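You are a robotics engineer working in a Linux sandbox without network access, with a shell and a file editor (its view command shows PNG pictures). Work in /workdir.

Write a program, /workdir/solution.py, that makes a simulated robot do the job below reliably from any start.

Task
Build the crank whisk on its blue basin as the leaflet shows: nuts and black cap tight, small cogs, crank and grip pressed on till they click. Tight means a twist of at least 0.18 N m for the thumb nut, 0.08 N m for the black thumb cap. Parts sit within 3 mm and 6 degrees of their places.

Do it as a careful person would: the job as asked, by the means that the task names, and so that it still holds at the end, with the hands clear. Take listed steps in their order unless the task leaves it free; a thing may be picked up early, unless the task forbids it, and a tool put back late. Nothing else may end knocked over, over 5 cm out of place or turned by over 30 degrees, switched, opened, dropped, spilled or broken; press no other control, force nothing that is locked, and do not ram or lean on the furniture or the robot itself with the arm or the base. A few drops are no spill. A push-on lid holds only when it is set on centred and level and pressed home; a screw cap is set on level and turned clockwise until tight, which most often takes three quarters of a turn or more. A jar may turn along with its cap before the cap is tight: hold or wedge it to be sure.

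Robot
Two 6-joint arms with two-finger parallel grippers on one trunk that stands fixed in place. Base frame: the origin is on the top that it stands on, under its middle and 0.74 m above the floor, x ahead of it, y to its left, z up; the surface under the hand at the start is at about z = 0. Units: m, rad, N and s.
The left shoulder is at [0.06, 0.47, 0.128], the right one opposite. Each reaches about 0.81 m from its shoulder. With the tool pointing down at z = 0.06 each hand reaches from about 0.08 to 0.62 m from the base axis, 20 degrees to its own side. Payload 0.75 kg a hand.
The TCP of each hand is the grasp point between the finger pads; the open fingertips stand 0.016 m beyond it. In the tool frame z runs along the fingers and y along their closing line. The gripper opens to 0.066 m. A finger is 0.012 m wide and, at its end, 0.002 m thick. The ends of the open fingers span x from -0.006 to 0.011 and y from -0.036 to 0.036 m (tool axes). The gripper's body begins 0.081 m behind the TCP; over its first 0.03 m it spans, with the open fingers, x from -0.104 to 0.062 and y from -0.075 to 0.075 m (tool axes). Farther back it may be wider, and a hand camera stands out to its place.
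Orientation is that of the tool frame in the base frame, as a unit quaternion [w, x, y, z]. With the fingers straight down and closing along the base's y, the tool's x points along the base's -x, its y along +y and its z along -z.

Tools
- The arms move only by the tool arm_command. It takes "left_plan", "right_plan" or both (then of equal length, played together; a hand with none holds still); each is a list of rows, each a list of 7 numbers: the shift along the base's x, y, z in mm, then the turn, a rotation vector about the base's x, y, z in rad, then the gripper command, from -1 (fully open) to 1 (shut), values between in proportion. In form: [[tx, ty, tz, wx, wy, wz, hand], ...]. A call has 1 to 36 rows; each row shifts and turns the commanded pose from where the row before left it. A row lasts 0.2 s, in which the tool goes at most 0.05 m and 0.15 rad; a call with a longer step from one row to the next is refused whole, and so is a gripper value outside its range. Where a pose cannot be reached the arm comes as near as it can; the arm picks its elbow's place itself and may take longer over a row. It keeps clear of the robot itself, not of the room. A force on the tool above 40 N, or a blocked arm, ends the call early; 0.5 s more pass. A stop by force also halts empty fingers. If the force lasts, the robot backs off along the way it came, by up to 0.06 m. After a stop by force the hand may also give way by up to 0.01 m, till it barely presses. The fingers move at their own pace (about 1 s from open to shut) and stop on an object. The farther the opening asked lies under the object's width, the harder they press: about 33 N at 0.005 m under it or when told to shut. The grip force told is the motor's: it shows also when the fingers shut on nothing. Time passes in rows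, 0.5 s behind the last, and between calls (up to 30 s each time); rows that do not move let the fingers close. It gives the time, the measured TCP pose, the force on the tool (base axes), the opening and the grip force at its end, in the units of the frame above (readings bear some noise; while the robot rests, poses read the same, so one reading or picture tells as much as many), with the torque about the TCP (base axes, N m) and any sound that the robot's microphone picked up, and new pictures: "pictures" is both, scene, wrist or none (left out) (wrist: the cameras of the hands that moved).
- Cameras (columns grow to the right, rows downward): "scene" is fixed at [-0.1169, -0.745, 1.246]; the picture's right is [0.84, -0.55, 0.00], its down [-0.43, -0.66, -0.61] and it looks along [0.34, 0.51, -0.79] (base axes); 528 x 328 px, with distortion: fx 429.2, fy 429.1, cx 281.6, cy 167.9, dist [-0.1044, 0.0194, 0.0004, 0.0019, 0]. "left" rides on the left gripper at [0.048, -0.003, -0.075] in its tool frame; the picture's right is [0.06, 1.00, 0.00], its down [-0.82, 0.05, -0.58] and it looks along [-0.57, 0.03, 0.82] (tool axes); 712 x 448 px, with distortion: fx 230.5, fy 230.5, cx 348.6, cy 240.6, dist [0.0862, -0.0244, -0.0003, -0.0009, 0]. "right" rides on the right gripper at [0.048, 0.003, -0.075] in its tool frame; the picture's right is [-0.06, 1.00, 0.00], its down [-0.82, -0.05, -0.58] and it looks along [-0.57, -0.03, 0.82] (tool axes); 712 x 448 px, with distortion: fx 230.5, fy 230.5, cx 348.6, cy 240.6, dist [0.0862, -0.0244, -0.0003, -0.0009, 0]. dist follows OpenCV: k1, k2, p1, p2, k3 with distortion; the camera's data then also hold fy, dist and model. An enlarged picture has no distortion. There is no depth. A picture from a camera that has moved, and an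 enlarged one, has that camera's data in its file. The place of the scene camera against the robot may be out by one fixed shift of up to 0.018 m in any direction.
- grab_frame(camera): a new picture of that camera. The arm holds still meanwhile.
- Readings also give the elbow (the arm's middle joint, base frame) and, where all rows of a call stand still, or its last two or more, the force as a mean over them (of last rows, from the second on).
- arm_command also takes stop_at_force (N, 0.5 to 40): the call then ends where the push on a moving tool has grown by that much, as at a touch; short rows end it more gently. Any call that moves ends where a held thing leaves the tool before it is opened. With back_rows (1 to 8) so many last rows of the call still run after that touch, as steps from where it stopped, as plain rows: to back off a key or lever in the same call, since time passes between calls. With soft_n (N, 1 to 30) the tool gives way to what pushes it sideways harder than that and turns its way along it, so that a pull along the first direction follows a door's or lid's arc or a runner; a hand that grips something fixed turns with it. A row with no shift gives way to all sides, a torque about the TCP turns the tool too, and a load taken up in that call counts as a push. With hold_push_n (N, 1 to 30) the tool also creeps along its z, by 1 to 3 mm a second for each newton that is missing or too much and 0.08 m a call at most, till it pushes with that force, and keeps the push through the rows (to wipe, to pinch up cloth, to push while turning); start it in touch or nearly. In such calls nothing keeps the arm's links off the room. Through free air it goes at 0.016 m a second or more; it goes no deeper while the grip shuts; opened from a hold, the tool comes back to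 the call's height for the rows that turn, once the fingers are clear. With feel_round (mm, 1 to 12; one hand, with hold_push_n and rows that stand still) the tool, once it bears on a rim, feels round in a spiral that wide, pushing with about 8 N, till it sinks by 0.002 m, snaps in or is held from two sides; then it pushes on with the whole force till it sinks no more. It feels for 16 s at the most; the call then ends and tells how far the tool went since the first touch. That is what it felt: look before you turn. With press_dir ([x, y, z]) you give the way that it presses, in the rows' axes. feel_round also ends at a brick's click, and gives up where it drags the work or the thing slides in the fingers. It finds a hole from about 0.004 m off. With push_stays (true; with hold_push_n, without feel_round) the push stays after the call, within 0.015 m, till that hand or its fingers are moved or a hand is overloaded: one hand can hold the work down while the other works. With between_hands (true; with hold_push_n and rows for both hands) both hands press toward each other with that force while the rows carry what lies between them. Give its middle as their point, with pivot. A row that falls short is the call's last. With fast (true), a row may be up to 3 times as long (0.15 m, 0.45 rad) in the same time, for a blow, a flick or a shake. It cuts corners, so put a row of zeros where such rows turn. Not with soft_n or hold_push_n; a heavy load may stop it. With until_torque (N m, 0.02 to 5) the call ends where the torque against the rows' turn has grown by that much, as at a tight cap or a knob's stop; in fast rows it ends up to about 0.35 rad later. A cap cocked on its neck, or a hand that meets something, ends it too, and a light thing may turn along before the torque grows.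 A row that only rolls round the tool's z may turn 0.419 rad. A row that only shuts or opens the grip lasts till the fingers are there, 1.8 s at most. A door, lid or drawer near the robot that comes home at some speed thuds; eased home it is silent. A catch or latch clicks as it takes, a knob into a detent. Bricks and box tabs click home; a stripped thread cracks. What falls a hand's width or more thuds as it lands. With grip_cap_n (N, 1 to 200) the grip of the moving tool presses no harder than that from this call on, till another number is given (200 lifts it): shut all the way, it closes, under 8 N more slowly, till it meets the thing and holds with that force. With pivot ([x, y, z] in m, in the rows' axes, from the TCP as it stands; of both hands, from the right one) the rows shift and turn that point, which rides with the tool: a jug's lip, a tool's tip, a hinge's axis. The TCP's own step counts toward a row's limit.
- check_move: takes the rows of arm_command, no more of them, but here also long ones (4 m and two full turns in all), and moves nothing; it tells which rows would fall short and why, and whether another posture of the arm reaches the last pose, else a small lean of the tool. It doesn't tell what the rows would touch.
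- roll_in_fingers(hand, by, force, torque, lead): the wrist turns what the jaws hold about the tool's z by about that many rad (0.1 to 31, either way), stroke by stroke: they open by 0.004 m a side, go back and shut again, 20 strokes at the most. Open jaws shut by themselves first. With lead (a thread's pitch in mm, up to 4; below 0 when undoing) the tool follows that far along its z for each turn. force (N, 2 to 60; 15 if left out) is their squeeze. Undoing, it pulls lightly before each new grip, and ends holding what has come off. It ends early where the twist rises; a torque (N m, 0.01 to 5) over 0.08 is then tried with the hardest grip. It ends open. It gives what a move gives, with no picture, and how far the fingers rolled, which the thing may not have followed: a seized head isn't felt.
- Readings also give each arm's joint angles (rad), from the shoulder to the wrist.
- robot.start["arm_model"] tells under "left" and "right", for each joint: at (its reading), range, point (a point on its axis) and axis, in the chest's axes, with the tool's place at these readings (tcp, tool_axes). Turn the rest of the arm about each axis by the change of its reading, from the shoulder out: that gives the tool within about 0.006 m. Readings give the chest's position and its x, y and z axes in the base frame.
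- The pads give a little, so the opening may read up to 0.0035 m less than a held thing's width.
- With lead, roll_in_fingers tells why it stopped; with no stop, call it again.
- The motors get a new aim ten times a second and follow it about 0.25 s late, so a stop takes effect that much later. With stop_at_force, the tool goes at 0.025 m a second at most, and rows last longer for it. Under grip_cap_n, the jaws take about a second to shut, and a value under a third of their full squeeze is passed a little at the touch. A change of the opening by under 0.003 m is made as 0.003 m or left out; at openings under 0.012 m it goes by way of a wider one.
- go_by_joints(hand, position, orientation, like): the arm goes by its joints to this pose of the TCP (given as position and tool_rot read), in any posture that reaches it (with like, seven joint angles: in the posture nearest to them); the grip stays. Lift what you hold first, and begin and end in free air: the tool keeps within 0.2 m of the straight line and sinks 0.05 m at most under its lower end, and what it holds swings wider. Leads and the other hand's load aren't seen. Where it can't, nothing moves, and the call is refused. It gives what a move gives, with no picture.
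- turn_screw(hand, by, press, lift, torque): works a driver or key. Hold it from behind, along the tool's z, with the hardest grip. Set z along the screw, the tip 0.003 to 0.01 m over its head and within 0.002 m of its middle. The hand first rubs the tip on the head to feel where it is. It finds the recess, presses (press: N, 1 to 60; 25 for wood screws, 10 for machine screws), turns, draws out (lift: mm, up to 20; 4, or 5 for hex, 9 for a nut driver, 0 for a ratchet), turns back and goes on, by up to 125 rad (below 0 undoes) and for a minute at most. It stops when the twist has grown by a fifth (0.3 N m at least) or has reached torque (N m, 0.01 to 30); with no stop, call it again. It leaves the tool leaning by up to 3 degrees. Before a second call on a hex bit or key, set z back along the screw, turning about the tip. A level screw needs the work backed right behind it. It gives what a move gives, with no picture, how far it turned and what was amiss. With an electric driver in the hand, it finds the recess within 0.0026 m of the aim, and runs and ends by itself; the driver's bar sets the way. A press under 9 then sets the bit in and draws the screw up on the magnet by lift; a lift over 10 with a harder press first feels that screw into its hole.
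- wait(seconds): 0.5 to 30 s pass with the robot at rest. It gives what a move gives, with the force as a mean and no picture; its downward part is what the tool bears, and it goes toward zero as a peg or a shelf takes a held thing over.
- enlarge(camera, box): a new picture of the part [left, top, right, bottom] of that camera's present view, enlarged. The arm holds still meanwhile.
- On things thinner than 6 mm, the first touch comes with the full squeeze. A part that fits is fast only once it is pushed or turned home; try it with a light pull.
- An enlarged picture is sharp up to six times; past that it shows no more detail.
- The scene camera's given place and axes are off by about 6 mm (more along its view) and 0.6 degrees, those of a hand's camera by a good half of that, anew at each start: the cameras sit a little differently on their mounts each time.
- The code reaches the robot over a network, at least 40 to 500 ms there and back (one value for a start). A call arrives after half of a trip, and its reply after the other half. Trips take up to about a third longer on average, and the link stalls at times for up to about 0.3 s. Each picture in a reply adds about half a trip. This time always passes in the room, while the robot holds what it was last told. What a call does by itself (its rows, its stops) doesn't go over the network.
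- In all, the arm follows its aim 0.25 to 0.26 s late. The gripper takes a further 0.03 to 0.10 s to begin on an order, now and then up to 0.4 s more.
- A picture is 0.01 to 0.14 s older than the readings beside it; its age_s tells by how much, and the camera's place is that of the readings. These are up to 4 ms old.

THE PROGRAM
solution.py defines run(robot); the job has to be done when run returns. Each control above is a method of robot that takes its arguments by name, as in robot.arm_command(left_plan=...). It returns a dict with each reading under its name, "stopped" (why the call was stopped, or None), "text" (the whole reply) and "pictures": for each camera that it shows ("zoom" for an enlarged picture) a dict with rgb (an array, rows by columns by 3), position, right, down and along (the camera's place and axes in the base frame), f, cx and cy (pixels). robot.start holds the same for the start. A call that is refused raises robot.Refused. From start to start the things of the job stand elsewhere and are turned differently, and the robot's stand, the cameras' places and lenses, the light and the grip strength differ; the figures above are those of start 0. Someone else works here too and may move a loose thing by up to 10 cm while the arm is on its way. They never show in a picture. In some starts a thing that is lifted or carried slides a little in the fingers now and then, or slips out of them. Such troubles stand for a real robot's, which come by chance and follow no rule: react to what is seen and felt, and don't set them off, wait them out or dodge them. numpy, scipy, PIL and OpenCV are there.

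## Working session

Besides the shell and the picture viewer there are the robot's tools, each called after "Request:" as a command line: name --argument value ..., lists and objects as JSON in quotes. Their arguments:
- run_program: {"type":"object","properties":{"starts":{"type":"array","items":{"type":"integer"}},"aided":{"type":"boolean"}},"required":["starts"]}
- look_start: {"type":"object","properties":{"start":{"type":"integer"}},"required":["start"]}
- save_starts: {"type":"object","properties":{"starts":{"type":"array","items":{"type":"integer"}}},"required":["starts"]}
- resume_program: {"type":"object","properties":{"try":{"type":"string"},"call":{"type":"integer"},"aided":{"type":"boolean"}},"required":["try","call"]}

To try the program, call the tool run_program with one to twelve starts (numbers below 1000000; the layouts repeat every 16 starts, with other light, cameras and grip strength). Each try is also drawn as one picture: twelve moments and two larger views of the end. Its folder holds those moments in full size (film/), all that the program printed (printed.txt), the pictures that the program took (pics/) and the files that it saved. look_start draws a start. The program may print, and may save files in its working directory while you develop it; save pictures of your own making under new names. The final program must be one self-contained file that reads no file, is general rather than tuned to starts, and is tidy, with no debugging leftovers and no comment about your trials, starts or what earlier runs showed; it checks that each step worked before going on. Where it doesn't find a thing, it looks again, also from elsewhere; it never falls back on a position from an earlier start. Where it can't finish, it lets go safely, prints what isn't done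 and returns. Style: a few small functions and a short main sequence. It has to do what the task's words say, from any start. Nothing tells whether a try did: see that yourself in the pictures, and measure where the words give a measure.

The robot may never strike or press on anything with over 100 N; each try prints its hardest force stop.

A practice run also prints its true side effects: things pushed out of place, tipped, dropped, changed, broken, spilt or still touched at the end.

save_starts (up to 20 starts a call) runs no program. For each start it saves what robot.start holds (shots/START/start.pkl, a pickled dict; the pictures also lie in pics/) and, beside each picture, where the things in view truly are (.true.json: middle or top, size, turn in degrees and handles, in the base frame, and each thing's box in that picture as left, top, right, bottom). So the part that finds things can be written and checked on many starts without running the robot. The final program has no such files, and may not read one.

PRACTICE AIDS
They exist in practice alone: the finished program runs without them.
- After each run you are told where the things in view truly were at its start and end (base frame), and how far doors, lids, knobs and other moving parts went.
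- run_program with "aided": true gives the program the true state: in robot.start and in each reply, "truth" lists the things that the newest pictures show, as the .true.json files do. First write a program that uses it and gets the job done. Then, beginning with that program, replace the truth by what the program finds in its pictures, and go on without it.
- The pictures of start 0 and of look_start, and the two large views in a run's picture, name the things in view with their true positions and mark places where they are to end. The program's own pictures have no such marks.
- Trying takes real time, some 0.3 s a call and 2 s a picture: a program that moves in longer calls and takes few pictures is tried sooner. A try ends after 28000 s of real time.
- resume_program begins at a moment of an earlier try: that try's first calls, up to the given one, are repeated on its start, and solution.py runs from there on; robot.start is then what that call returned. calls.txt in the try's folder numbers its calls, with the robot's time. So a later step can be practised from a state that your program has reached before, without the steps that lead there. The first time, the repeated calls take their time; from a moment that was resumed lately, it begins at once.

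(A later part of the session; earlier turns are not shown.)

```bash
cd /workdir && ls runs/039_start202 && cat runs/039_start202/printed.txt | head -20
```

```text
calls.txt
film
film.png
pics
printed.txt
solution.py
Mishap: the crank is not where it was.
Mishap: the crank does not click home.
Mishap: the crank does not click home.
Mishap: the crank does not click home.
Mishap: the crank does not click home.
Mishap: the crank does not click home.
Mishap: the crank does not click home.
Mishap: the crank does not click home.
Stopped: the crank does not click home. Not done: crank, grip, thumb cap, guard, guard
```

View /workdir/runs/039_start202/film.png

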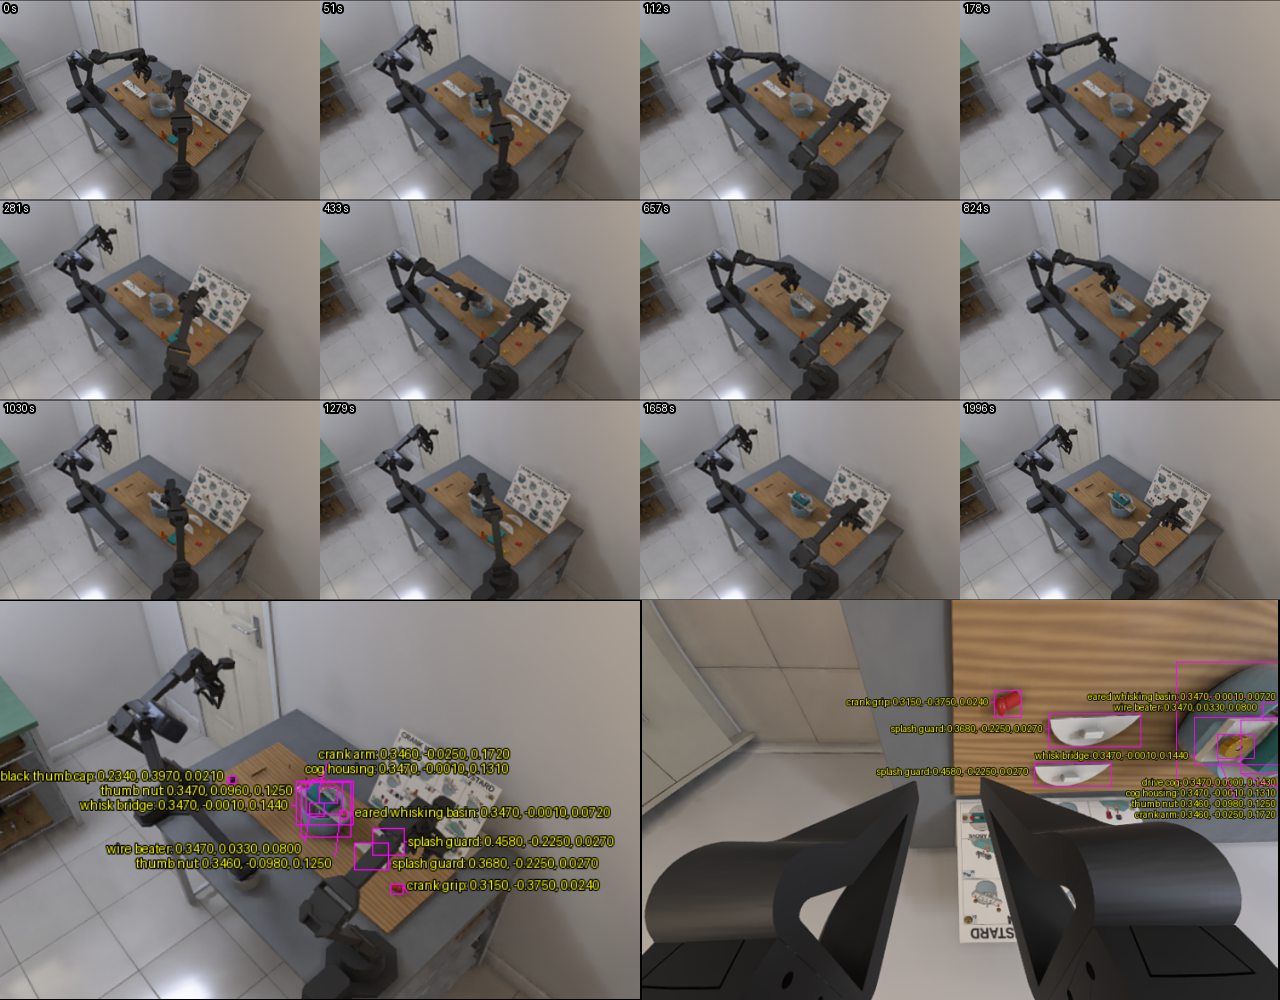

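```bash
cd /workdir; head -3 runs/039_start202/calls.txt | cut -c1-300; grep -n -i -E "hold_push|stop" runs/039_start202/calls.txt | tail -60 | cut -c1-260
```

```text
1 0.9 s go_by_joints
2 3.9 s arm_command
3 4.9 s go_by_joints
```

```bash
cd /workdir && cat dev/act.py
```

```text
from plan import *  # DEV

# ---------------------------------------------------------------- fine moves

def aim(arm, held, goal, above, tolerance, span=10):
    """Stand so that a dip of the shoulder brings the pose `held`, which rides with the tool, down to the goal.

    The big joints stick and jump by millimetres, so the wrist makes up for what they leave."""
    def miss(q):
        return gap(arm.tool(q) @ held, goal)[..., [0, 1, 2, 5]] * [1, 1, 1, span]

    ideal, free, lever = arm.joints(goal @ inv(held)), np.r_[[SHOULDER], WRIST], arm.lever(arm.tool())
    for k in range(9):
        dipped = np.where(abs(ideal - arm.q) > [2.5 / lever, 9, .01, 9, 9, 9], ideal, arm.q)
        for _ in range(3):
            J = (miss(dipped + 1e-4 * free) - miss(dipped)).T * 1e4
            dipped -= np.linalg.solve(J.T @ J + 25 * np.eye(4), J.T @ miss(dipped)) @ free
        rise = (dipped[1] - arm.q[1]) * lever - above
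        level = abs(rise) < 1.2 + above / 6 + k / 8 or rise > 0 and lead(arm) > 4
        left = norm(miss(np.r_[arm.q[0], dipped[1], arm.q[2:]]) * [1, 1, .4, 1])
        if level and left < tolerance * (1 + k / 8) or k == 8:
            break
        arm.follow([np.r_[dipped[0], arm.q[1] + (not level) * rise / lever, dipped[2:]]], .3)
    log('    aim', k, left, 'above', miss(arm.q)[2])  # DEV

def dip(arm, by):
    """Lower the tool by the shoulder alone."""
    arm.follow([arm.q + SHOULDER * by / arm.lever(arm.tool())], .1)

def lead(arm):
    """How far (mrad) the shoulder is held back from its command: over 2, the tool bears on something."""
    return 1000 * (arm.order - arm.q)[1]

def wiggle(arm, goal, radius, span):
    """Circle the held part about the goal's axis by the wrist alone, so that the arm keeps bearing down."""
    def miss(q):
        return gap(arm.tool(q) @ arm.held, goal)[..., [0, 1, 5]] * [1, 1, span]

    J = (miss(arm.q + 1e-4 * WRIST) - miss(arm.q)).T * 1e4
    t = np.linspace(0, 4 * np.pi, 17)
    circle = radius * np.c_[np.cos(t), np.sin(t), np.sin(1.5 * t) * .7] * (t < t[-1])[:, None]
    path = arm.q + np.linalg.solve(J.T @ J + 25 * np.eye(3), J.T @ (circle - np.clip(miss(arm.q), -2, 2)).T).T @ WRIST
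    arm.follow(path, .12)

# ---------------------------------------------------------------- taking and setting down

def come_to(shop, arm, part, G, opening):
    """Bring the open jaws to the pose G on the part."""
    arm.opening, planned = min(opening, OPEN), part.T @ G @ pose(PAD)

    def grasp():
        now = part.T @ G @ pose(PAD)
        if norm(gap(now, planned)[3:5]) > .16:
            raise Failed(f'the {part.kind.name} lies otherwise than it seemed')
        return pose(now[:3, 3], about(Z, gap(now, planned)[5]) @ planned[:3, :3]) @ pose(-PAD)

    travel(shop, arm, grasp() @ pose(Z * -40))
    for reach, back in ((12, 22), (2, 2)):
        if part.seat is not None:
            check_base(shop, arm, part.kind, 4)
        check(shop, arm, part, reach if part.seat is None else 2)
        arm.slide(grasp() @ pose(Z * -back), .4)
    aim(arm, pose(PAD), grasp() @ pose(PAD), 0, 1.3, part.kind.radius / 2)
    if lead(arm) > 4:
        arm.relax()

def take(shop, arm, part, G, width):
    come_to(shop, arm, part, G, width + 2 * ROOM)
    held = inv(arm.tool()) @ part.T
    arm.set_jaws(0)
    log('  width', arm.width, arm.reply[arm.side + '_grasp_force'], 'held0', held[:3, 3])  # DEV
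    if abs(arm.width - width + 2) > 4:
        raise Failed(f'the {part.kind.name} is not well in the hand')
    arm.part, arm.held, arm.clicked = part, held, False
    arm.slide(raised(arm.tool(), 30), .4)
    check_hand(shop, arm, 4)

def let_go(arm):
    arm.part = None
    arm.set_jaws(max(arm.width + 10, 15))
    arm.relax()
    arm.slide(arm.tool() @ pose(Z * -35), .4)

def put_down(shop, arm, place):
    """Leave the held part on the table. How it then lies has to be seen anew."""
    part = arm.part
    travel(shop, arm, raised(place, 20) @ inv(arm.held))
    arm.slide(raised(place, 7) @ inv(arm.held), .3)
    for _ in range(4):
        if lead(arm) < 2:
            dip(arm, 4)
    log('  put down', gap(part.T, place) * [1, 1, 1, 57, 57, 57], lead(arm))  # DEV
    let_go(arm)
    shop.lose(part)

def lower(arm, goal, span):
    """Let the held part down over its pin. Tells whether it came to rest in its place.

    Where it catches, it is wiggled, or lifted and tried a little to one side."""
    kind, catches, lowest, bias = arm.part.kind, 0, np.inf, 0 * X
    for _ in range(60):
        height = (arm.part.T - goal)[2, 3]
        if height < lowest - 3:
            catches, lowest = 0, height
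        bears = lead(arm) > 2 + 2 * (catches % 2)
        log('  lower', catches, gap(arm.part.T, goal) * [1, 1, 1, 57, 57, 57], 'lead', ((arm.order - arm.q) * 1000).round())  # DEV
        if height < kind.rest + 2.5 * bears or catches == 8:
            return catches < 8
        catches += bears
        if bears and catches % 2:
            wiggle(arm, goal, .7 + .2 * catches, span)
        elif bears:
            arm.relax()
            bias = about(Z, 1.2 * catches) @ X * 1.2
            aim(arm, arm.held, pose(bias + height * Z) @ goal, 4, .7, span)
        else:
            if kind.rest + 5 < height < kind.narrow - 8 and not catches:
                aim(arm, arm.held, pose(bias + (height - 4) * Z) @ goal, 4, 1.2, span)
            dip(arm, 4)
    return False

def set_on(shop, arm, seat):
    """Bring the held part over its seat and let it down there."""
    part = arm.part
    kind, span = part.kind, part.kind.radius * (not part.kind.round) + 10

    def over(height, aside=0):
        return shop.place(kind, seat) @ pose([aside, 0, height])

    top = max(p.dots[:, 2].max() for p in shop.fitted()) - over(0)[2, 3]
    travel(shop, arm, over(max(top + 10, kind.clear), kind.aside) @ inv(arm.held))
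    check_hand(shop, arm, 4)
    if effort(arm, (over(0) @ inv(arm.held))[None, None], np.round([arm.width]), shop.cloud(part), kind.narrow) > 1e3:
        raise Failed(f'the {kind.name} cannot be set on as it lies in the hand')
    check_base(shop, arm, kind, 6)
    arm.slide(over(kind.clear, kind.aside) @ inv(arm.held), .5)
    for _ in range(3):
        arm.slide(over(kind.narrow + 8) @ inv(arm.held), .3)
        check_hand(shop, arm, 2)
        check_base(shop, arm, kind, 3)
        aim(arm, arm.held, over(kind.narrow), 5, .7, span)
        if lower(arm, over(0), span):
            if not arm.clicked:
                check_hand(shop, arm, 3)
            log('  on', gap(part.T, over(0)) * [1, 1, 1, 57, 57, 57])  # DEV
            if arm.clicked or (part.T - over(0))[2, 3] < kind.rest + 4:
                return
        arm.relax()
        arm.slide(raised(arm.tool(), (over(kind.narrow + 10) - part.T)[2, 3]), .3)
        check_hand(shop, arm, 4)
    raise Failed(f'the {kind.name} does not go on')

def sits(shop, arm, part):
    """Look whether a part is on its seat."""
    check_base(shop, arm, part.kind, 6)
    check(shop, arm, part, 4)
    place = shop.place(part.kind, part.seat)
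    off = gap(part.T, place)
    log('  seated', off * [1, 1, 1, 57, 57, 57], 'basin', gap(shop.basin.T, pose(Z * 12))[[0, 1, 5]] * [1, 1, 57])  # DEV
    well = norm(off[:2]) < 4.5 and -4 < off[2] < part.kind.rest + 3 and norm(off[3:5]) < .15
    if well:
        part.T = pose(part.middle, swung(place, off[5] * (part.kind is CRANK))[:3, :3]) @ pose(-part.kind.middle)
    return well

def height_on(shop, arm, part):
    """How far a part on its seat still has to go down."""
    if not sits(shop, arm, part):
        raise Failed(f'the {part.kind.name} is not in its place')
    return (part.T - shop.place(part.kind, part.seat))[2, 3]

def left_on(shop, kind, seat):
    """The part that a mishap has left on this seat, if any. One that the table does not show is sought there too."""
    search(shop, kind)
    known = [p for p in shop.fitted(kind) if not p.fast]
    part, = known or [Part(kind, raised(shop.place(kind, seat), kind.rest / 2), seat)]
    arm = shop.arms[int(part.middle[1] < 0)]
    if known or shop.lacks(kind):
        overlook(shop, arm, part.middle, 190 + kind.radius)
        if not known and observe_whisk(shop, arm, 6) and observe(shop, arm, part, 5, True) > .52:
            shop.parts.append(part)
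    if part in shop.parts and sits(shop, arm, part):
        return part
    part.seat = None

def bring(shop, kind, seat):
    """Bring a part of this kind onto the seat, if need be by way of the table. One that lies on the whisk comes first."""
    for _ in range(5):
        goal = shop.place(kind, seat)
        parts = [p for p in shop.loose(kind) if norm(p.middle[:2] - shop.basin.middle[:2]) < 120] or shop.loose(kind)
        if not parts:
            raise Failed(f'no {kind.name} is to be found')
        (cost, arm, G, width, place, direct), part = min(((route(shop, p, goal), p) for p in parts), key=lambda r: r[0][0])
        if cost > 1e3:
            shop.lose(part)
            raise Failed(f'the {kind.name} cannot be taken as it lies')
        take(shop, arm, part, G, width)
        place = swung(place, spin(G @ arm.held, pose()) * kind.round)
        if direct:
            set_on(shop, arm, seat @ inv(goal) @ place)
            let_go(arm)
            part.T, part.seat = raised(shop.place(kind, seat), kind.rest * (not arm.clicked)), seat
            part.fast = height_on(shop, arm, part) < 2 and arm.clicked
            return part
        put_down(shop, arm, place)
        search(shop, kind)
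    raise Failed(f'the {kind.name} does not come to lie well')

# ---------------------------------------------------------------- pressing and screwing

def press(shop, part):
    """Push the part down with both fingertips till it clicks."""
    kind, (top, width) = part.kind, part.kind.crown
    G = tool_at(Z * (top + 8), ANY_WAY, np.arange(-25, 26, 5))[None]
    cost = shop.vary(np.array([effort(arm, part.T @ G, np.array([width]), shop.cloud(part), 35) for arm in shop.arms]))
    a, _, k = np.unravel_index(np.argmin(cost + 30 * (1 + G[..., 2, 2])), cost.shape)
    arm = shop.arms[a]
    log('PRESS', kind.name, arm.side, G[0, k, :3, 2], cost[a, 0, k])  # DEV
    come_to(shop, arm, part, G[0, k], width)
    arm.clicked = False
    for force in (12, 22, 30):
        if not arm.clicked:
            arm.stay(7, hold_push_n=force, press_dir=[0, 0, -1])
            log('  press', force, arm.clicked, arm.reply[arm.side + '_force'], (inv(part.T) @ arm.tool() @ pose(PAD))[:3, 3])  # DEV
    arm.relax()
    arm.slide(arm.tool() @ pose(Z * -35), .4)
    part.T = raised(part.T, (shop.place(kind, part.seat) - part.T)[2, 3] * arm.clicked)
    if height_on(shop, arm, part) > (3 if arm.clicked else 1.2):
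        raise Failed(f'the {kind.name} does not click home')

def strokes(shop, part):
    """The arm that can turn the part best, and the tool's poses over one stroke, counted from the part's foot."""
    (point, width, *_), options = part.kind.holds[0], []
    for arm in shop.arms:
        for lean in np.radians([0, 6, 9, 12, 15, 18, 22]):
            swings = np.linspace(2.5, -2.5, 41)
            G = pose(point, about(Z, arm.heading(part.middle) + swings) @ about(Y, -lean) @ DOWN) @ pose(Z * -PAD[2])
            T = pose(part.T[:3, 3]) @ G
            good = (arm.slack(T) > .2) & (hand(width + 8).clearance(T, shop.cloud(part)) > 1)
            reach = int(np.cumprod(good[20:] & good[20::-1]).sum())
            options.append((shop.vary(reach - 12 * lean), arm, G[21 - reach:20 + reach]))
    return max(options, key=lambda option: option[0])[1:]

def twist(arm, torque):
    """Roll the hand on in small steps. Tells whether the part bears well over that torque, the wrist's friction aside."""
    arm.relax()
    felt = []
    for _ in range(14):
        arm.follow([arm.q + ROLL * .025], .2)
        log('    twist', arm.q[5], (arm.order - arm.q)[5], arm.reply[arm.side + '_wrist_torque'])  # DEV
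        felt.append(arm.reply[arm.side + '_wrist_torque'][2] - torque)
        if felt[-1] > torque + .08 or np.sum(np.greater(felt, .12)) == 3:
            return True
    return False

def tighten(shop, part):
    """Turn the part clockwise, stroke by stroke, till it is tight."""
    arm, G = strokes(shop, part)
    kind, width, upright = part.kind, part.kind.holds[0][1], G[0, 2, 2] < -.9999
    log('TIGHTEN', arm.side, len(G), G[0, :3, 2])  # DEV
    come_to(shop, arm, part, inv(part.T) @ pose(part.T[:3, 3]) @ G[0], width + 2 * ROOM)
    for _ in range(30):
        aim(arm, pose(Z * PAD[2]), pose(part.T[:3, 3]) @ G[0] @ pose(Z * PAD[2]), 0, .8, 1)
        arm.relax()
        arm.set_jaws(0)
        path = arm.joints(pose(part.T[:3, 3]) @ G)
        path = arm.q + (path - path[0]) * (ROLL if upright else 1)
        tight = not arm.follow(path, .35 if upright else .8, until_torque=kind.torque + .03) and twist(arm, kind.torque)
        log('  stroke', arm.q[5], arm.width, (arm.q - path[-1]) * 1000, arm.reply[arm.side + '_wrist_torque'])  # DEV
        arm.set_jaws(width + 10)
        arm.relax()
        arm.follow(path[:np.argmin(norm(path - arm.q, axis=1)) + 1][::-1])
        if height_on(shop, arm, part) < 2.5 and tight:
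            return let_go(arm)
    raise Failed(f'the {kind.name} does not get tight')

def crank_angle(shop, arm):
    """Look for the grip all round the post. Gives how far the crank is turned from the line of the bridge."""
    (crank,), (grip,) = shop.fitted(CRANK), shop.fitted(GRIP)
    overlook(shop, arm, crank.T[:3, 3], 240)
    check_base(shop, arm, CRANK, 6)
    check(shop, arm, grip, 3, astray=True)
    grip.T, angle = shop.place(GRIP, grip.seat), spin(crank.T, shop.place(CRANK, crank.seat))
    log('CRANK off', angle * 57, arm.side)  # DEV
    return angle

def align_crank(shop):
    """Turn the crank along the bridge, with its grip loose between the jaws."""
    (crank,), (grip,), arm = shop.fitted(CRANK), shop.fitted(GRIP), shop.arms[1]
    G = tool_at(Z * 29, [0, 180, -30, 30, 150, 210], np.arange(-36, 37, 6))
    for _ in range(8):
        angle = crank_angle(shop, arm)
        if abs(angle) < .05:
            return
        arcs = swung(crank.T, np.linspace(0, -np.clip(angle, -1, 1), 6)) @ grip.seat @ G[:, None]
        cost = shop.vary(np.array([np.maximum(strain(arm, arcs), strain(arm, raised(arcs, 35))).max(1) for arm in shop.arms]))
        a, g = np.unravel_index(np.argmin(cost + 6 * abs(G[:, 0, 1])), cost.shape)
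        arm = shop.arms[a]
        log('  swing', arm.side, cost[a, g], arcs[g, 0, :3, 2])  # DEV
        come_to(shop, arm, grip, G[g], OPEN)
        arm.set_jaws(34)
        arc = swung(shop.place(CRANK, crank.seat), np.linspace(angle, angle - np.clip(angle, -1, 1), 6)) @ grip.seat @ G[g]
        arm.follow(arm.joints(arc), .3)
        aim(arm, pose(PAD), arc[-1] @ pose(PAD), 0, .8)
        arm.set_jaws(0)
        let_go(arm)
    raise Failed('the crank does not stay along the bridge')
```

```bash
cd /workdir && cat dev/main.py
```

```text
from act import *  # DEV

# ---------------------------------------------------------------- the job

def get_ready(shop):
    for arm in shop.arms:
        arm.park()
    for arm in shop.arms[::-1]:
        get_bearings(arm)
        arm.park()
    persist(shop, find_leaflet)
    checkpoint(shop, 'calibrated')  # DEV

def install(shop, kind, seat):
    """Put a part of this kind on the seat, unless a mishap has left one there, and make it fast."""
    part = (shop.chance or shop.lacks(kind)) and left_on(shop, kind, seat) or bring(shop, kind, seat)
    if kind.rest and not part.fast:
        checkpoint(shop, 'set ' + kind.name)  # DEV
        (tighten if kind.torque else press)(shop, part)
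    part.T[:3, 3], part.fast = shop.place(kind, seat)[:3, 3], True

def go_over(shop, kind):
    """Put right what the work on a part of this kind may have disturbed: the other nut, or the way the crank stands."""
    if kind is NUT and len(shop.fitted(NUT)) == 2:
        tighten(shop, max(shop.fitted(NUT), key=lambda nut: nut.seat[1, 3]))
    if shop.fitted(CAP):
        align_crank(shop)

def recover(shop):
    """After a mishap: make sure of the whisk, and get both hands empty and clear."""
    idle, busy = sorted(shop.arms, key=lambda arm: (bool(arm.part), norm(arm.q - PARKED)))
    busy.relax()
    busy.stay(4)
    if busy.part and busy.width < 3:
        shop.lose(busy.part)
        busy.part = None
    if not busy.part:
        let_go(busy)
    elif norm(busy.part.middle[:2] - shop.basin.middle[:2]) < 120:
        busy.follow(hoist(busy, busy.tool(), busy.tool()[2, 3] + np.linspace(0, busy.part.kind.clear, 6)), .4)
    try:
        find_whisk(shop, idle if busy.part else busy)
    finally:
        if busy.part:
            put_down(shop, busy, nearest_layby(shop, busy))

def persist(shop, step, *args):
    """Do a step; after a mishap, put things right and try again a little differently."""
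    for attempt in range(8):
        shop.chance = min(attempt, 4)
        try:
            if attempt:
                recover(shop)
            return step(shop, *args)
        except shop.mishaps as mishap:
            why = mishap
            print(f'Mishap: {why}.')
            log('FAILED', step.__name__, repr(why), shop.arms[0].robot.t, 'call', shop.arms[0].robot.n, '' if isinstance(why, Failed) else traceback.format_exc())  # DEV
    raise Failed(why)

def withdraw(shop):
    for arm in shop.arms:
        park(shop, arm)

def run(robot):
    shop = Shop(robot)
    todo = [(kind, seat) for kind in STEPS for seat in kind.seats]
    try:
        get_ready(shop)
        persist(shop, search, *STEPS)
        for kind, seat in list(todo):
            persist(shop, install, kind, seat)
            todo.pop(0)
            persist(shop, go_over, kind)
        persist(shop, withdraw)
        print('The whisk is built.')
    except shop.mishaps as why:
        print(f'Stopped: {why}. Not done:', ', '.join(kind.name for kind, _ in todo) or 'the last check')
        with suppress(*shop.mishaps):
            if all(arm.sightings for arm in shop.arms):
                recover(shop)
                withdraw(shop)
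```

```bash
cd /workdir && cat dev/parts.py | cut -c1-200 | sed -n 1,200p
```

```text
from arm import *  # DEV

# ---------------------------------------------------------------- the things
# The room's frame: its origin is on the table under the basin, x leads away from the robot, y along the basin's ears.

BOARD_TOP, RIM, STUD, PEG = 12, 95.5, 97, 34
BOARD = box(-165, 165, -460.5, 460.5, 0, 11.4)
ANY_WAY = range(0, 360, 15)

def off_board(P):
    """How far these points lie outside the board's outline."""
    return (abs(P[..., :2]) - BOARD.max((0, 1))[:2]).max(-1)

def over_ground(P):
    """How far these points lie from table and board."""
    return np.minimum(P[..., 2], np.maximum(P[..., 2] - BOARD_TOP, off_board(P)))

def stable_turns(corners, is_round):
    """The turns in which a body with these corners, counted from its weight's middle, lies still on a level top."""
    planes = ConvexHull(corners).equations
    down, height = planes[:, :3], planes[:, 3]
    down = down[(-height[:, None] * down @ down.T + height).max(1) < .03]
    tilts = np.arccos(np.clip(-down[:, 2], -1, 1))
    kinds = np.c_[tilts, down[:, :2] * (not is_round)]
    first = best_few(kinds, -tilts, 9, .2)
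    return turn(unit(np.cross(Z, down[first]) + 1e-6 * Y) * tilts[first, None])

class Kind:
    """A kind of thing, in its own frame: the origin is at its foot, and z is up once it is in its place.

    colour: its log brightness, redness and yellowness. faint: the share of its edges that show too weakly to count on.
    folds: how often its look repeats in a turn. ways: the turns about z in which it fits its place.
    holds: (point, width, directions of the jaws in degrees, cost) for where it can be taken.
    on, seats: the part that it goes on, and its places there.
    heights: over its seat, where it is clear of all, where its fit gets narrow, and where it comes to rest by itself.
    aside: how far along its x it keeps off till it is down at the narrow fit.
    crown: (height, width) at which the fingertips press it home. torque: what makes it tight."""
    def __init__(self, name, bodies, colour=(0, 0, 0), folds=1, ways=(0,), holds=(), on=None, seats=(), heights=(0, 0, 0),
                 aside=0, crown=None, torque=0, faint=0):
        self.name, self.bodies, self.colour, self.faint, self.holds = name, bodies, colour, faint, holds
        self.on, self.seats, self.aside, self.crown, self.torque = on, seats, aside, crown, torque
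        self.clear, self.narrow, self.rest = heights
        self.ways, self.round = pose(R=about(Z, np.radians(ways))), len(ways) > 2
        self.phases = np.arange(3 if folds > 2 else 1) * 2 * np.pi / 3 / folds
        self.vivid = norm(colour[1:]) > .5
        corners = np.concatenate([b.reshape(-1, 3) for b in bodies])
        self.middle = (corners.min(0) + corners.max(0)) / 2
        self.radius = norm(corners - self.middle, axis=1).max()
        self.shape = Shape(*bodies, spacing=.5 + self.radius / 120)
        cells = np.unique(np.round(self.shape.points / (3 + self.radius / 40)), axis=0, return_index=True)[1]
        self.dots = self.shape.points[cells]
        self.postures = stable_turns(corners - self.dots.mean(0), self.round)

def teeth(count, root, tip):
    return prism(star(count, (-.26, root), (-.105, tip), (.105, tip), (.26, root)), 0, 10)

def segment(r, chord):
    a = np.linspace(-1, 1, 13) * np.arccos(chord / r)
    return np.c_[r * np.cos(a), r * np.sin(a)]

def at_both_ends(*bodies):
    return [b * [side, side, 1] for b in bodies for side in (1, -1)]

def pair(y, z):
    return [pose([0, y, z]), pose([0, -y, z])]

LEAFLET = Kind('leaflet', [prism([(-96.5, 0), (96.5, 0), (37.5, 265)], *np.linspace(-210, 210, 22)) @ about(X, -np.pi / 2)])
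STANDS = Kind('stands', [*(box(-50, 30, y - 6, y + 6, 0, 12) for y in (235, 365)),
                         *(lathe((4, 0), (4, 20), (0, 20), x=98, y=y, n=12) for y in (199, 299))])
PEDESTAL = Kind('pedestal', [lathe((112, 0), (112, 20), (112, 40), (112, 55), (92, 65),
                                   *((74, z) for z in range(70, 200, 20)), (0, 190))])
MAST = Kind('mast', [np.array([ring(58, z, -60 - max(0, z - 100) * .4, 0, 20) for z in range(0, 330, 20)])])
BASIN = Kind('basin', [
    lathe((66.4, 0), (66.4, 6), (71, 6.2), (74.35, 23), (77.85, 95.8), (73.4, 95.8), (70.8, 25), (67.1, 12), (0, 12), n=64),
    *at_both_ends(box(-19.9, 19.9, 74, 112.7, 85.3, 94.6), lathe((3, 94.6), (3, 119), (2.4, 119.8), (0, 119.8), y=STUD, n=16))])
BEATER = Kind('beater', [
    lathe((4.4, 3), (4.4, 1), (5.4, 0), (8, 0), (8, 24), (5, 29), (5, 61.7), (7.5, 61.7), (7.5, 69.7), (5, 69.7),
          (5, 93.3), (4, 93.3), (4, 108.4), (2, 112), (0, 112), n=24),
    *(wire(.9, (7, 5.6), (17, 8), (24.45, 14.8), (27.5, 26.5), (25.55, 40.5), (18, 54.7), (6.5, 66.3)) @ about(Z, k * np.pi / 4)
      for k in range(8))],
    colour=(4.55, .08, .12), faint=.1, folds=8, ways=ANY_WAY, holds=[(Z * 84, 10, [0], 0), (Z * 101, 8, [0], 8)],
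    on=BASIN, seats=pair(-PEG, 12), heights=(100, 22, 0))
BRIDGE = Kind('bridge', [
    box(-28.1, 28.1, -112.1, 112.1, 0, 10.1), lathe((4.9, 10), (4.9, 62.7), (2.9, 62.7), (2.9, 72), (1.5, 74), (0, 74), n=16),
    *at_both_ends(box(-27.9, 27.9, 59.8, 63.4, 10, 14.5), hole(3.45, 10.1, y=STUD), hole(5.4, 10.1, y=PEG))],
    colour=(5.3, .03, .03), folds=2, ways=(0, 180),
    holds=[(Z * 40, 10, [-15, 0, 15], 0), (Z * 50, 10, [45, 90, 135], 12), (Z * 6, 56, [90], 12)],
    on=BASIN, seats=[pose(Z * RIM)], heights=(48, 28.5, 0))
NUT = Kind('thumb nut', [
    prism(star(18, (0, 14), (.5, 13.3)), 5.6, 15.5), lathe((3.3, 0), (6.5, 0), (7, .5), (7, 5.6)), hole(3.3, 15.5)],
    colour=(4.45, .27, .87), folds=18, ways=ANY_WAY, holds=[(Z * 10.5, 28, [0], 0), (Z * 7, 28, [0], 8)],
    on=BRIDGE, seats=pair(STUD, 10), heights=(28, 14.5, 6), torque=.18)
COG = Kind('small cog', [
    teeth(14, 12.35, 15.35), lathe((9.5, 10), (9.5, 19.4), (8.9, 20), (4.35, 20), (4.35, 10)), hole(5.35, 0, under=True)],
    colour=(4.7, .2, 1), folds=14, ways=ANY_WAY, holds=[(Z * 18, 19, [0], 0), (Z * 5, 28, [0], 8)],
    on=BRIDGE, seats=pair(PEG, 10.5), heights=(32, 17, 5), crown=(20, 10))
DRIVE = Kind('drive cog', [
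    teeth(20, 18.4, 21.3), lathe((11, 10), (11, 39.4), (10.4, 40), (8, 40), (8, 50), (6.85, 52), (5.45, 52), (5.45, 10))],
    colour=(4.45, .64, 1), folds=20, ways=ANY_WAY, holds=[(Z * 31, 22, [0], 0), (Z * 5, 40, [0], 12)],
    on=BRIDGE, seats=[pose(Z * 10)], heights=(78, 53, 0))
HOUSING = Kind('housing', [
    box(-27.9, 27.9, -58, 58, 0, 27.8), hole(11.9, 27.8), box(-25, 25, -55, 55, 0, 1)[:2]],
    colour=(4.55, -.75, -.31), folds=2, ways=(0, 180), holds=[(Z * 18, 56, [90], 0)],
    on=BRIDGE, seats=[pose(Z * 10)], heights=(78, 15, 0))
CRANK = Kind('crank', [
    lathe((8.4, 0), (14, 0), (14, 10.8), (8.4, 10.8), (8.4, 0)), box(12, 63.4, -7.8, 7.8, .3, 8.3),
    lathe((4, 8.3), (4, 27.2), (2.5, 29.7), (0, 29.7), x=54.7, n=16)],
    colour=(4.9, .04, .05),
    holds=[(Z * 7, 28, [*range(-30, 31, 15), *range(150, 211, 15)], 0), ((30, 0, 6), 16, [0, 180], 10),
           ((54.7, 0, 20), 8, ANY_WAY[::3], 15)],
    on=BRIDGE, seats=[pose(Z * 50, about(Z, -np.pi / 2))], heights=(38, 12, 5), crown=(10.8, 21))
GRIP = Kind('grip', [
    lathe((4.4, 6), (4.4, .6), (5, 0), (10.3, 0), (11, .7), (11, 22), (13.4, 25.9), (13.5, 29.5),
          (12.9, 31.9), (9.5, 35.3), (0, 37.3))],
    colour=(4.4, 1.06, .5), ways=ANY_WAY, holds=[(Z * 16, 24, [0], 0)],
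    on=CRANK, seats=[pose([54.7, 0, 8.5])], heights=(35, 21, 5), crown=(36.5, 10))
CAP = Kind('thumb cap', [
    prism(star(12, *((k / 6, 13.05 + .55 * np.cos(k * np.pi / 3)) for k in range(6))), 0, 16.6), hole(3.3, 0, under=True)],
    colour=(4, .03, .01), folds=12, ways=ANY_WAY, holds=[(Z * 13, 26, [0], 0), (Z * 7, 26, [0], 8)],
    on=BRIDGE, seats=[pose(Z * 63)], heights=(25, 11, 5), torque=.08)
GUARD = Kind('guard', [
    prism(segment(78.5, 29), 7, 10.1), prism(segment(70, 29.9), 0, 7), box(46, 57, -15, 15, 10.1, 27.2)],
    colour=(5.2, .04, .03), faint=.1,
    holds=[((51.5, 0, 21), 11, [90, 270], 0), ((51.5, 0, 21), 30, [180], 0), ((53.7, 0, 7), 49.5, [90, 270], 15)],
    on=BASIN, seats=[pose([side, 0, RIM - 7], about(Z, a)) for side, a in ((1, 0), (-1, np.pi))], heights=(32, 8, 0), aside=20)
STEPS = [BEATER, BRIDGE, NUT, COG, DRIVE, HOUSING, CRANK, GRIP, CAP, GUARD]
FRAME = [BASIN, BRIDGE, HOUSING]
BENCH = Shape(BOARD, *(body + Z * BOARD_TOP for body in BASIN.bodies), spacing=2.5)

class Part:
    """A thing and where it was last seen; its seat once it is on one, and whether it is fast there."""
    def __init__(self, kind, T, seat=None, fast=False):
        self.kind, self.T, self.seat, self.fast = kind, T, seat, fast

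    @property
    def middle(self):
        return apply(self.T, self.kind.middle)

    @property
    def dots(self):
        return apply(self.T, self.kind.dots)
```

```bash
cd /workdir && cat dev/arm.py | cut -c1-200; ls runs/039_start202/pics | wc -l; ls runs/039_start202/pics | tail -5; awk '{print $4,$5,$6,$7,$8}' runs/039_start202/calls.txt | sort | uniq -c | sort -rn | head
```

```text
from core import *  # DEV

# ---------------------------------------------------------------- the arms

UPPER, BEND, FORE, HAND = 305.85, .196, 300., 199.7
LIMITS = np.array([[-2.6, -1.7, .42, -2.3, .3, -2.85], [2.6, 1.15, 2.82, 2.3, 2.05, 2.85]])
PLAY = np.array([3, 17, 4, 2, 2, 2.5]) / 1000      # how far a moving joint trails its command
SAG = np.array([0, -18, 0, 0, -6, 0]) / 1000       # and how far the weight holds it off
SHOULDER, WRIST, ROLL = np.eye(6)[1], np.eye(6)[3:], np.eye(6)[5]
DOWN = np.diag([-1., 1, -1])
OPEN = 66
PAD = np.array([2.5, 0, 11])                       # the point of the jaws that holds a part
FINGER_TIP = [(-26.2, -16.5, 17.1, 4.1, 20.45), (16.1, -1.2, 8.8, -.15, 1.37), (16.1, 3.8, 3.8, .6, .6)]
FINGER_HULL = [(-70, -33, 31, 6, 52), (-52, -27, 30, 5, 50), (-42, -23, 27, 4, 45), (-30, -19, 20, 3.4, 24),
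               (16.8, -1.7, 9.4, -.7, 2), (16.8, 3.8, 3.8, .6, .6)]

def forward(q):
    """Tool pose, from the shoulder, at these joint angles."""
    q = np.moveaxis(q, -1, 0)
    upper, fore = about(Z, q[0]) @ about(Y, np.array([q[1] + BEND, q[1] + q[2]]))
    tool = fore @ about(Z, q[3]) @ about(Y, q[4]) @ about(Z, q[5])
    return pose(upper @ Z * UPPER + fore @ Z * FORE + tool @ Z * HAND, tool)

def inverse(T):
    """Joint angles for this tool pose; out of reach, those of the all but stretched arm."""
    x, y, z = np.moveaxis(T[..., :3, 3] - T[..., :3, 2] * HAND, -1, 0)
    d, waist, rise = np.minimum(norm([x, y, z], axis=0), 603), np.arctan2(y, x), np.arctan2(np.hypot(x, y), z)
    a, b = (np.arccos(np.clip((u * u + d * d - v * v) / (2 * u * d), -1, 1)) for u, v in ((UPPER, FORE), (FORE, UPPER)))
    M = about(Y, -rise - b) @ about(Z, -waist) @ T[..., :3, :3]
    return np.stack([waist, rise - a - BEND, a + b + BEND, np.arctan2(M[..., 1, 2], M[..., 0, 2]),
                     np.arccos(np.clip(M[..., 2, 2], -1, 1)), np.arctan2(M[..., 2, 1], -M[..., 2, 0])], -1)

def standoff(q):
    """How far the wrist stays from over the waist, and the hand from the arm's own foot."""
    wrist, palm = np.moveaxis((forward(q) @ np.array([[0, 0, -HAND, 1], [-10, 0, -72, 1]]).T)[..., :3, :], -1, 0)
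    return np.minimum(norm(wrist[..., :2], axis=-1) - 90, norm(palm + 84 * Z, axis=-1) - 195)

PARKED = inverse(pose([210, 0, 190], about(Y, -.15) @ DOWN))

def jaws(width, sections):
    """Rings of the two fingers, from sections (z, x0, x1, y0, y1) of one that is shut."""
    one = np.array([[(x0, y0, z), (x1, y0, z), (x1, y1, z), (x0, y1, z)] for z, x0, x1, y0, y1 in sections])
    one = one + Y * width / 2
    return one, (one * [1, -1, 1])[:, ::-1]

def camera_pose(picture):
    axes = np.array([picture['right'], picture['down'], picture['along']]).T
    return pose(1000 * np.array(picture['position']), Rotation.from_matrix(axes).as_matrix())

class Arm:
    """One arm with its hand camera. Poses are those in the room: the readings, corrected by what it has seen."""
    DOUBT = np.r_[50, 50, 10, .015, .015, .1, .01, .01, [.04] * 3, [4] * 3, [.007] * 3]

    def __init__(self, robot, side):
        self.robot, self.side = robot, side
        self.shoulder = pose(1000 * (np.array(robot.start['arm_model'][side]['point'][1]) + robot.start['chest position']))
        self.pads = pose(Y * (-1.1 if side == 'left' else 1.1))       # the middle of the jaws in the tool frame
        self.lens = robot.start['pictures'][side]
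        self.base, self.sightings = self.shoulder, []
        self.errors = np.zeros(17)                                    # of the base, five joints and the camera's mount
        self.opening, self.play, self.clicked = OPEN, np.zeros(6), False
        self.part = self.held = None                                  # what it carries, and its pose in the hand
        self.read(robot.start)
        self.order, self.sure = self.q + SAG, False                   # the joint angles that it was last told
        self.mount = inv(self.shoulder @ forward(self.q)) @ camera_pose(self.lens)

    def read(self, reply):
        w, x, y, z = reply[self.side + '_tool_rot']
        T = pose(1000 * np.array(reply[self.side + '_position']), Rotation.from_quat([x, y, z, w]).as_matrix())
        self.reply, self.q, self.width = reply, inverse(inv(self.shoulder) @ T), 1000 * reply[self.side + '_width']
        if self.part:
            self.part.T = self.tool() @ self.held
        return reply

    def flange(self, q, errors):
        return nudge(self.base, errors[:6]) @ forward(q + np.r_[0, errors[6:11]])

    def tool(self, q=None):
        return self.flange(self.q if q is None else q, self.errors) @ self.pads

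    def camera(self, q, errors):
        return self.flange(q, errors) @ nudge(self.mount, errors[11:])

    def joints(self, T):
        return inverse(inv(nudge(self.base, self.errors[:6])) @ T @ inv(self.pads)) - np.r_[0, self.errors[6:11]]

    def heading(self, P):
        x, y = np.moveaxis(P - self.base[:3, 3] - self.errors[:3], -1, 0)[:2]
        return np.arctan2(y, x)

    def lever(self, T):
        return norm((T[:3, 3] - self.base[:3, 3])[:2])

    def facing(self, P, distance, lean, swing=0., roll=0.):
        """Tool pose at which the camera sees P from that distance, clear of the fingers."""
        R = about(Z, self.heading(P) + swing) @ about(Y, -np.asarray(lean)) @ DOWN @ about(Z, roll + swing)
        return pose(P - R @ (self.mount[:3, 3] + distance * unit(Z - .1 * X)), R)

    def slack(self, T):
        """How far (rad) the joints stay from their limits at T."""
        q = self.joints(T)
        return np.minimum(q - LIMITS[0], LIMITS[1] - q).min(-1)

    def send(self, orders, **options):
        """Give the arm these joint angles, one a row. Tells whether it went through them all."""
        T = forward(np.array([self.order, *orders]))
        plan = [[*map(float, row), max(-1., 1 - 2 * float(self.opening) / OPEN)] for row in gap(T[1:], T[:-1])]
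        reply = self.read(self.robot.arm_command(**{self.side + '_plan': plan}, **options))
        if extra(reply): log('    >>', reply['t'], extra(reply))  # DEV
        self.order = orders[-1]
        self.clicked |= 'snap' in reply['text'] or 'click' in reply['text']
        if reply['stopped'] or 'out of reach' in reply['text'] or 'hold_push_n' in options:
            self.order, self.sure, self.play = self.q + SAG, False, np.zeros(6)
        if self.part and 'left the tool' in reply['text']:
            raise Failed(f'the {self.part.kind.name} has slipped out')
        return not reply['stopped']

    def relax(self):
        """Tell the arm to stand where it stands. That ends any push, and what it was last told is known again."""
        self.order, self.play = np.clip(self.q + SAG, *LIMITS + [[-.1], [.1]]), np.zeros(6)
        T = self.shoulder @ forward(self.order)
        with suppress(self.robot.Refused):
            self.read(self.robot.go_by_joints(hand=self.side, position=(T[:3, 3] / 1000).tolist(),
                                              orientation=np.roll(Rotation.from_matrix(T[:3, :3]).as_quat(), 1).tolist()))
            self.sure = True
        log('    relax', (self.order - self.q) * 1000, extra(self.reply))  # DEV

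    def stay(self, rows=1, **options):
        return self.send([self.order] * rows, **options)

    def follow(self, path, speed=1., **options):
        """Go through these joint angles, each joint led by its play. Tells whether it went unhindered."""
        if not self.sure:
            self.relax()
        orders, reached = [self.order], self.q
        for q in path:
            moves = abs(q - reached) > .0012
            step, play = (q - reached) * moves, np.where(moves, np.sign(q - reached), self.play)
            orders += [*np.linspace(orders[-1], orders[-1] + step + PLAY * (play - self.play), int(abs(step).max() / .1) + 2)[1:]]
            reached, self.play = reached + step, play
        orders = np.array(orders)
        steps = gap(forward(orders[1:]), forward(orders[:-1]))
        most = .135 if np.ptp(orders[:, :5], axis=0).any() else .4
        rows = np.r_[0, np.cumsum(np.maximum(norm(steps[:, :3], axis=1) / 44, norm(steps[:, 3:], axis=1) / most) + 1e-6)]
        marks = np.linspace(0, rows[-1], int(rows[-1] / speed) + 2)[1:]
        orders = np.stack([np.interp(marks, rows, joint) for joint in orders.T], 1)
        return all(self.send(orders[k:k + 36], **options) for k in range(0, len(orders), 36))

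    def slide(self, T, speed=.5, **options):
        """Go straight to T."""
        n = int(norm(gap(T, self.tool()) * [1, 1, 1, 200, 200, 200]) / 25) + 2
        return self.follow(self.joints(between(self.tool(), T, n)[1:]), speed, **options)

    def park(self):
        self.follow(np.linspace(self.q, PARKED, 8))

    def set_jaws(self, width):
        self.opening = min(width, OPEN)
        self.stay()

    def settle(self):
        self.read(self.robot.wait(seconds=.5))

    def look(self, P, screens=()):
        """An enlarged picture that holds the points P."""
        C = apply(inv(self.camera(self.q, self.errors)), P)
        ray = C[:, :2] / np.maximum(C[:, 2:], 1)
        r2 = np.minimum((ray ** 2).sum(1, keepdims=True), 2)
        k1, k2 = self.lens['dist'][:2]
        uv = ray * (1 + k1 * r2 + k2 * r2 ** 2) * self.lens['f'] + [self.lens['cx'], self.lens['cy']]
        full = np.array(self.lens['rgb'].shape[1::-1])
        low, high = np.clip([uv.min(0), uv.max(0)], 0, full)
        size = full * np.clip(((high - low) / full).max(), 1 / 6, 1)
        corner = np.clip((low + high - size) / 2, 0, full - size)
        picture = self.robot.enlarge(camera=self.side, box=np.r_[corner, corner + size].astype(int).tolist())['pictures']['zoom']
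        view = View(picture['rgb'], picture['f'], (picture['cx'], picture['cy']), self.camera(self.q, self.errors),
                    [(Shape(*jaws(self.width, FINGER_HULL), spacing=20), self.tool()), *screens])
        view.q = self.q
        return view

    def calibrate(self, view, seen, known, H):
        """Learn from a view in which a thing seems to be at `seen` and is at `known` (None: it is the fingers)."""
        noise = np.diag(np.r_[[.3] * 3, [.002] * 3] ** 2)
        weight = np.linalg.cholesky(inv(inv(H + np.diag([1e-4] * 3 + [1] * 3)) + noise)).T
        self.sightings.append((view.q, view.T, seen, self.pads if known is None else known, weight, known is None))
        q, eyes, seen, known, weight, in_hand = map(np.array, zip(*self.sightings))

        def misfit(errors):
            things = np.where(in_hand[:, None, None], self.flange(q, errors) @ known, known)
            off = gap(eyes @ inv(self.camera(q, errors)) @ things, seen)
            return np.r_[(weight @ off[..., None]).ravel(), errors / self.DOUBT]

        for _ in range(3):
            r = misfit(self.errors)
            J = np.stack([misfit(self.errors + e * 1e-3) - r for e in np.diag(self.DOUBT)], 1) * 1e3
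            trust = np.r_[np.repeat(1 / (1 + (r[:-17].reshape(-1, 6) ** 2).mean(1) / 25), 6), np.ones(17)]
            self.errors = self.errors - self.DOUBT * np.linalg.solve(J.T @ (J * trust[:, None]), J.T @ (r * trust))
        self.last_misfit = np.sqrt((r[:-17].reshape(-1, 6) ** 2).mean(1))  # DEV
586
960_zoom.png
961_zoom.json
961_zoom.png
999_zoom.json
999_zoom.png
    736 arm_command    
    290 enlarge    
    188 wait    
     84 go_by_joints    
```

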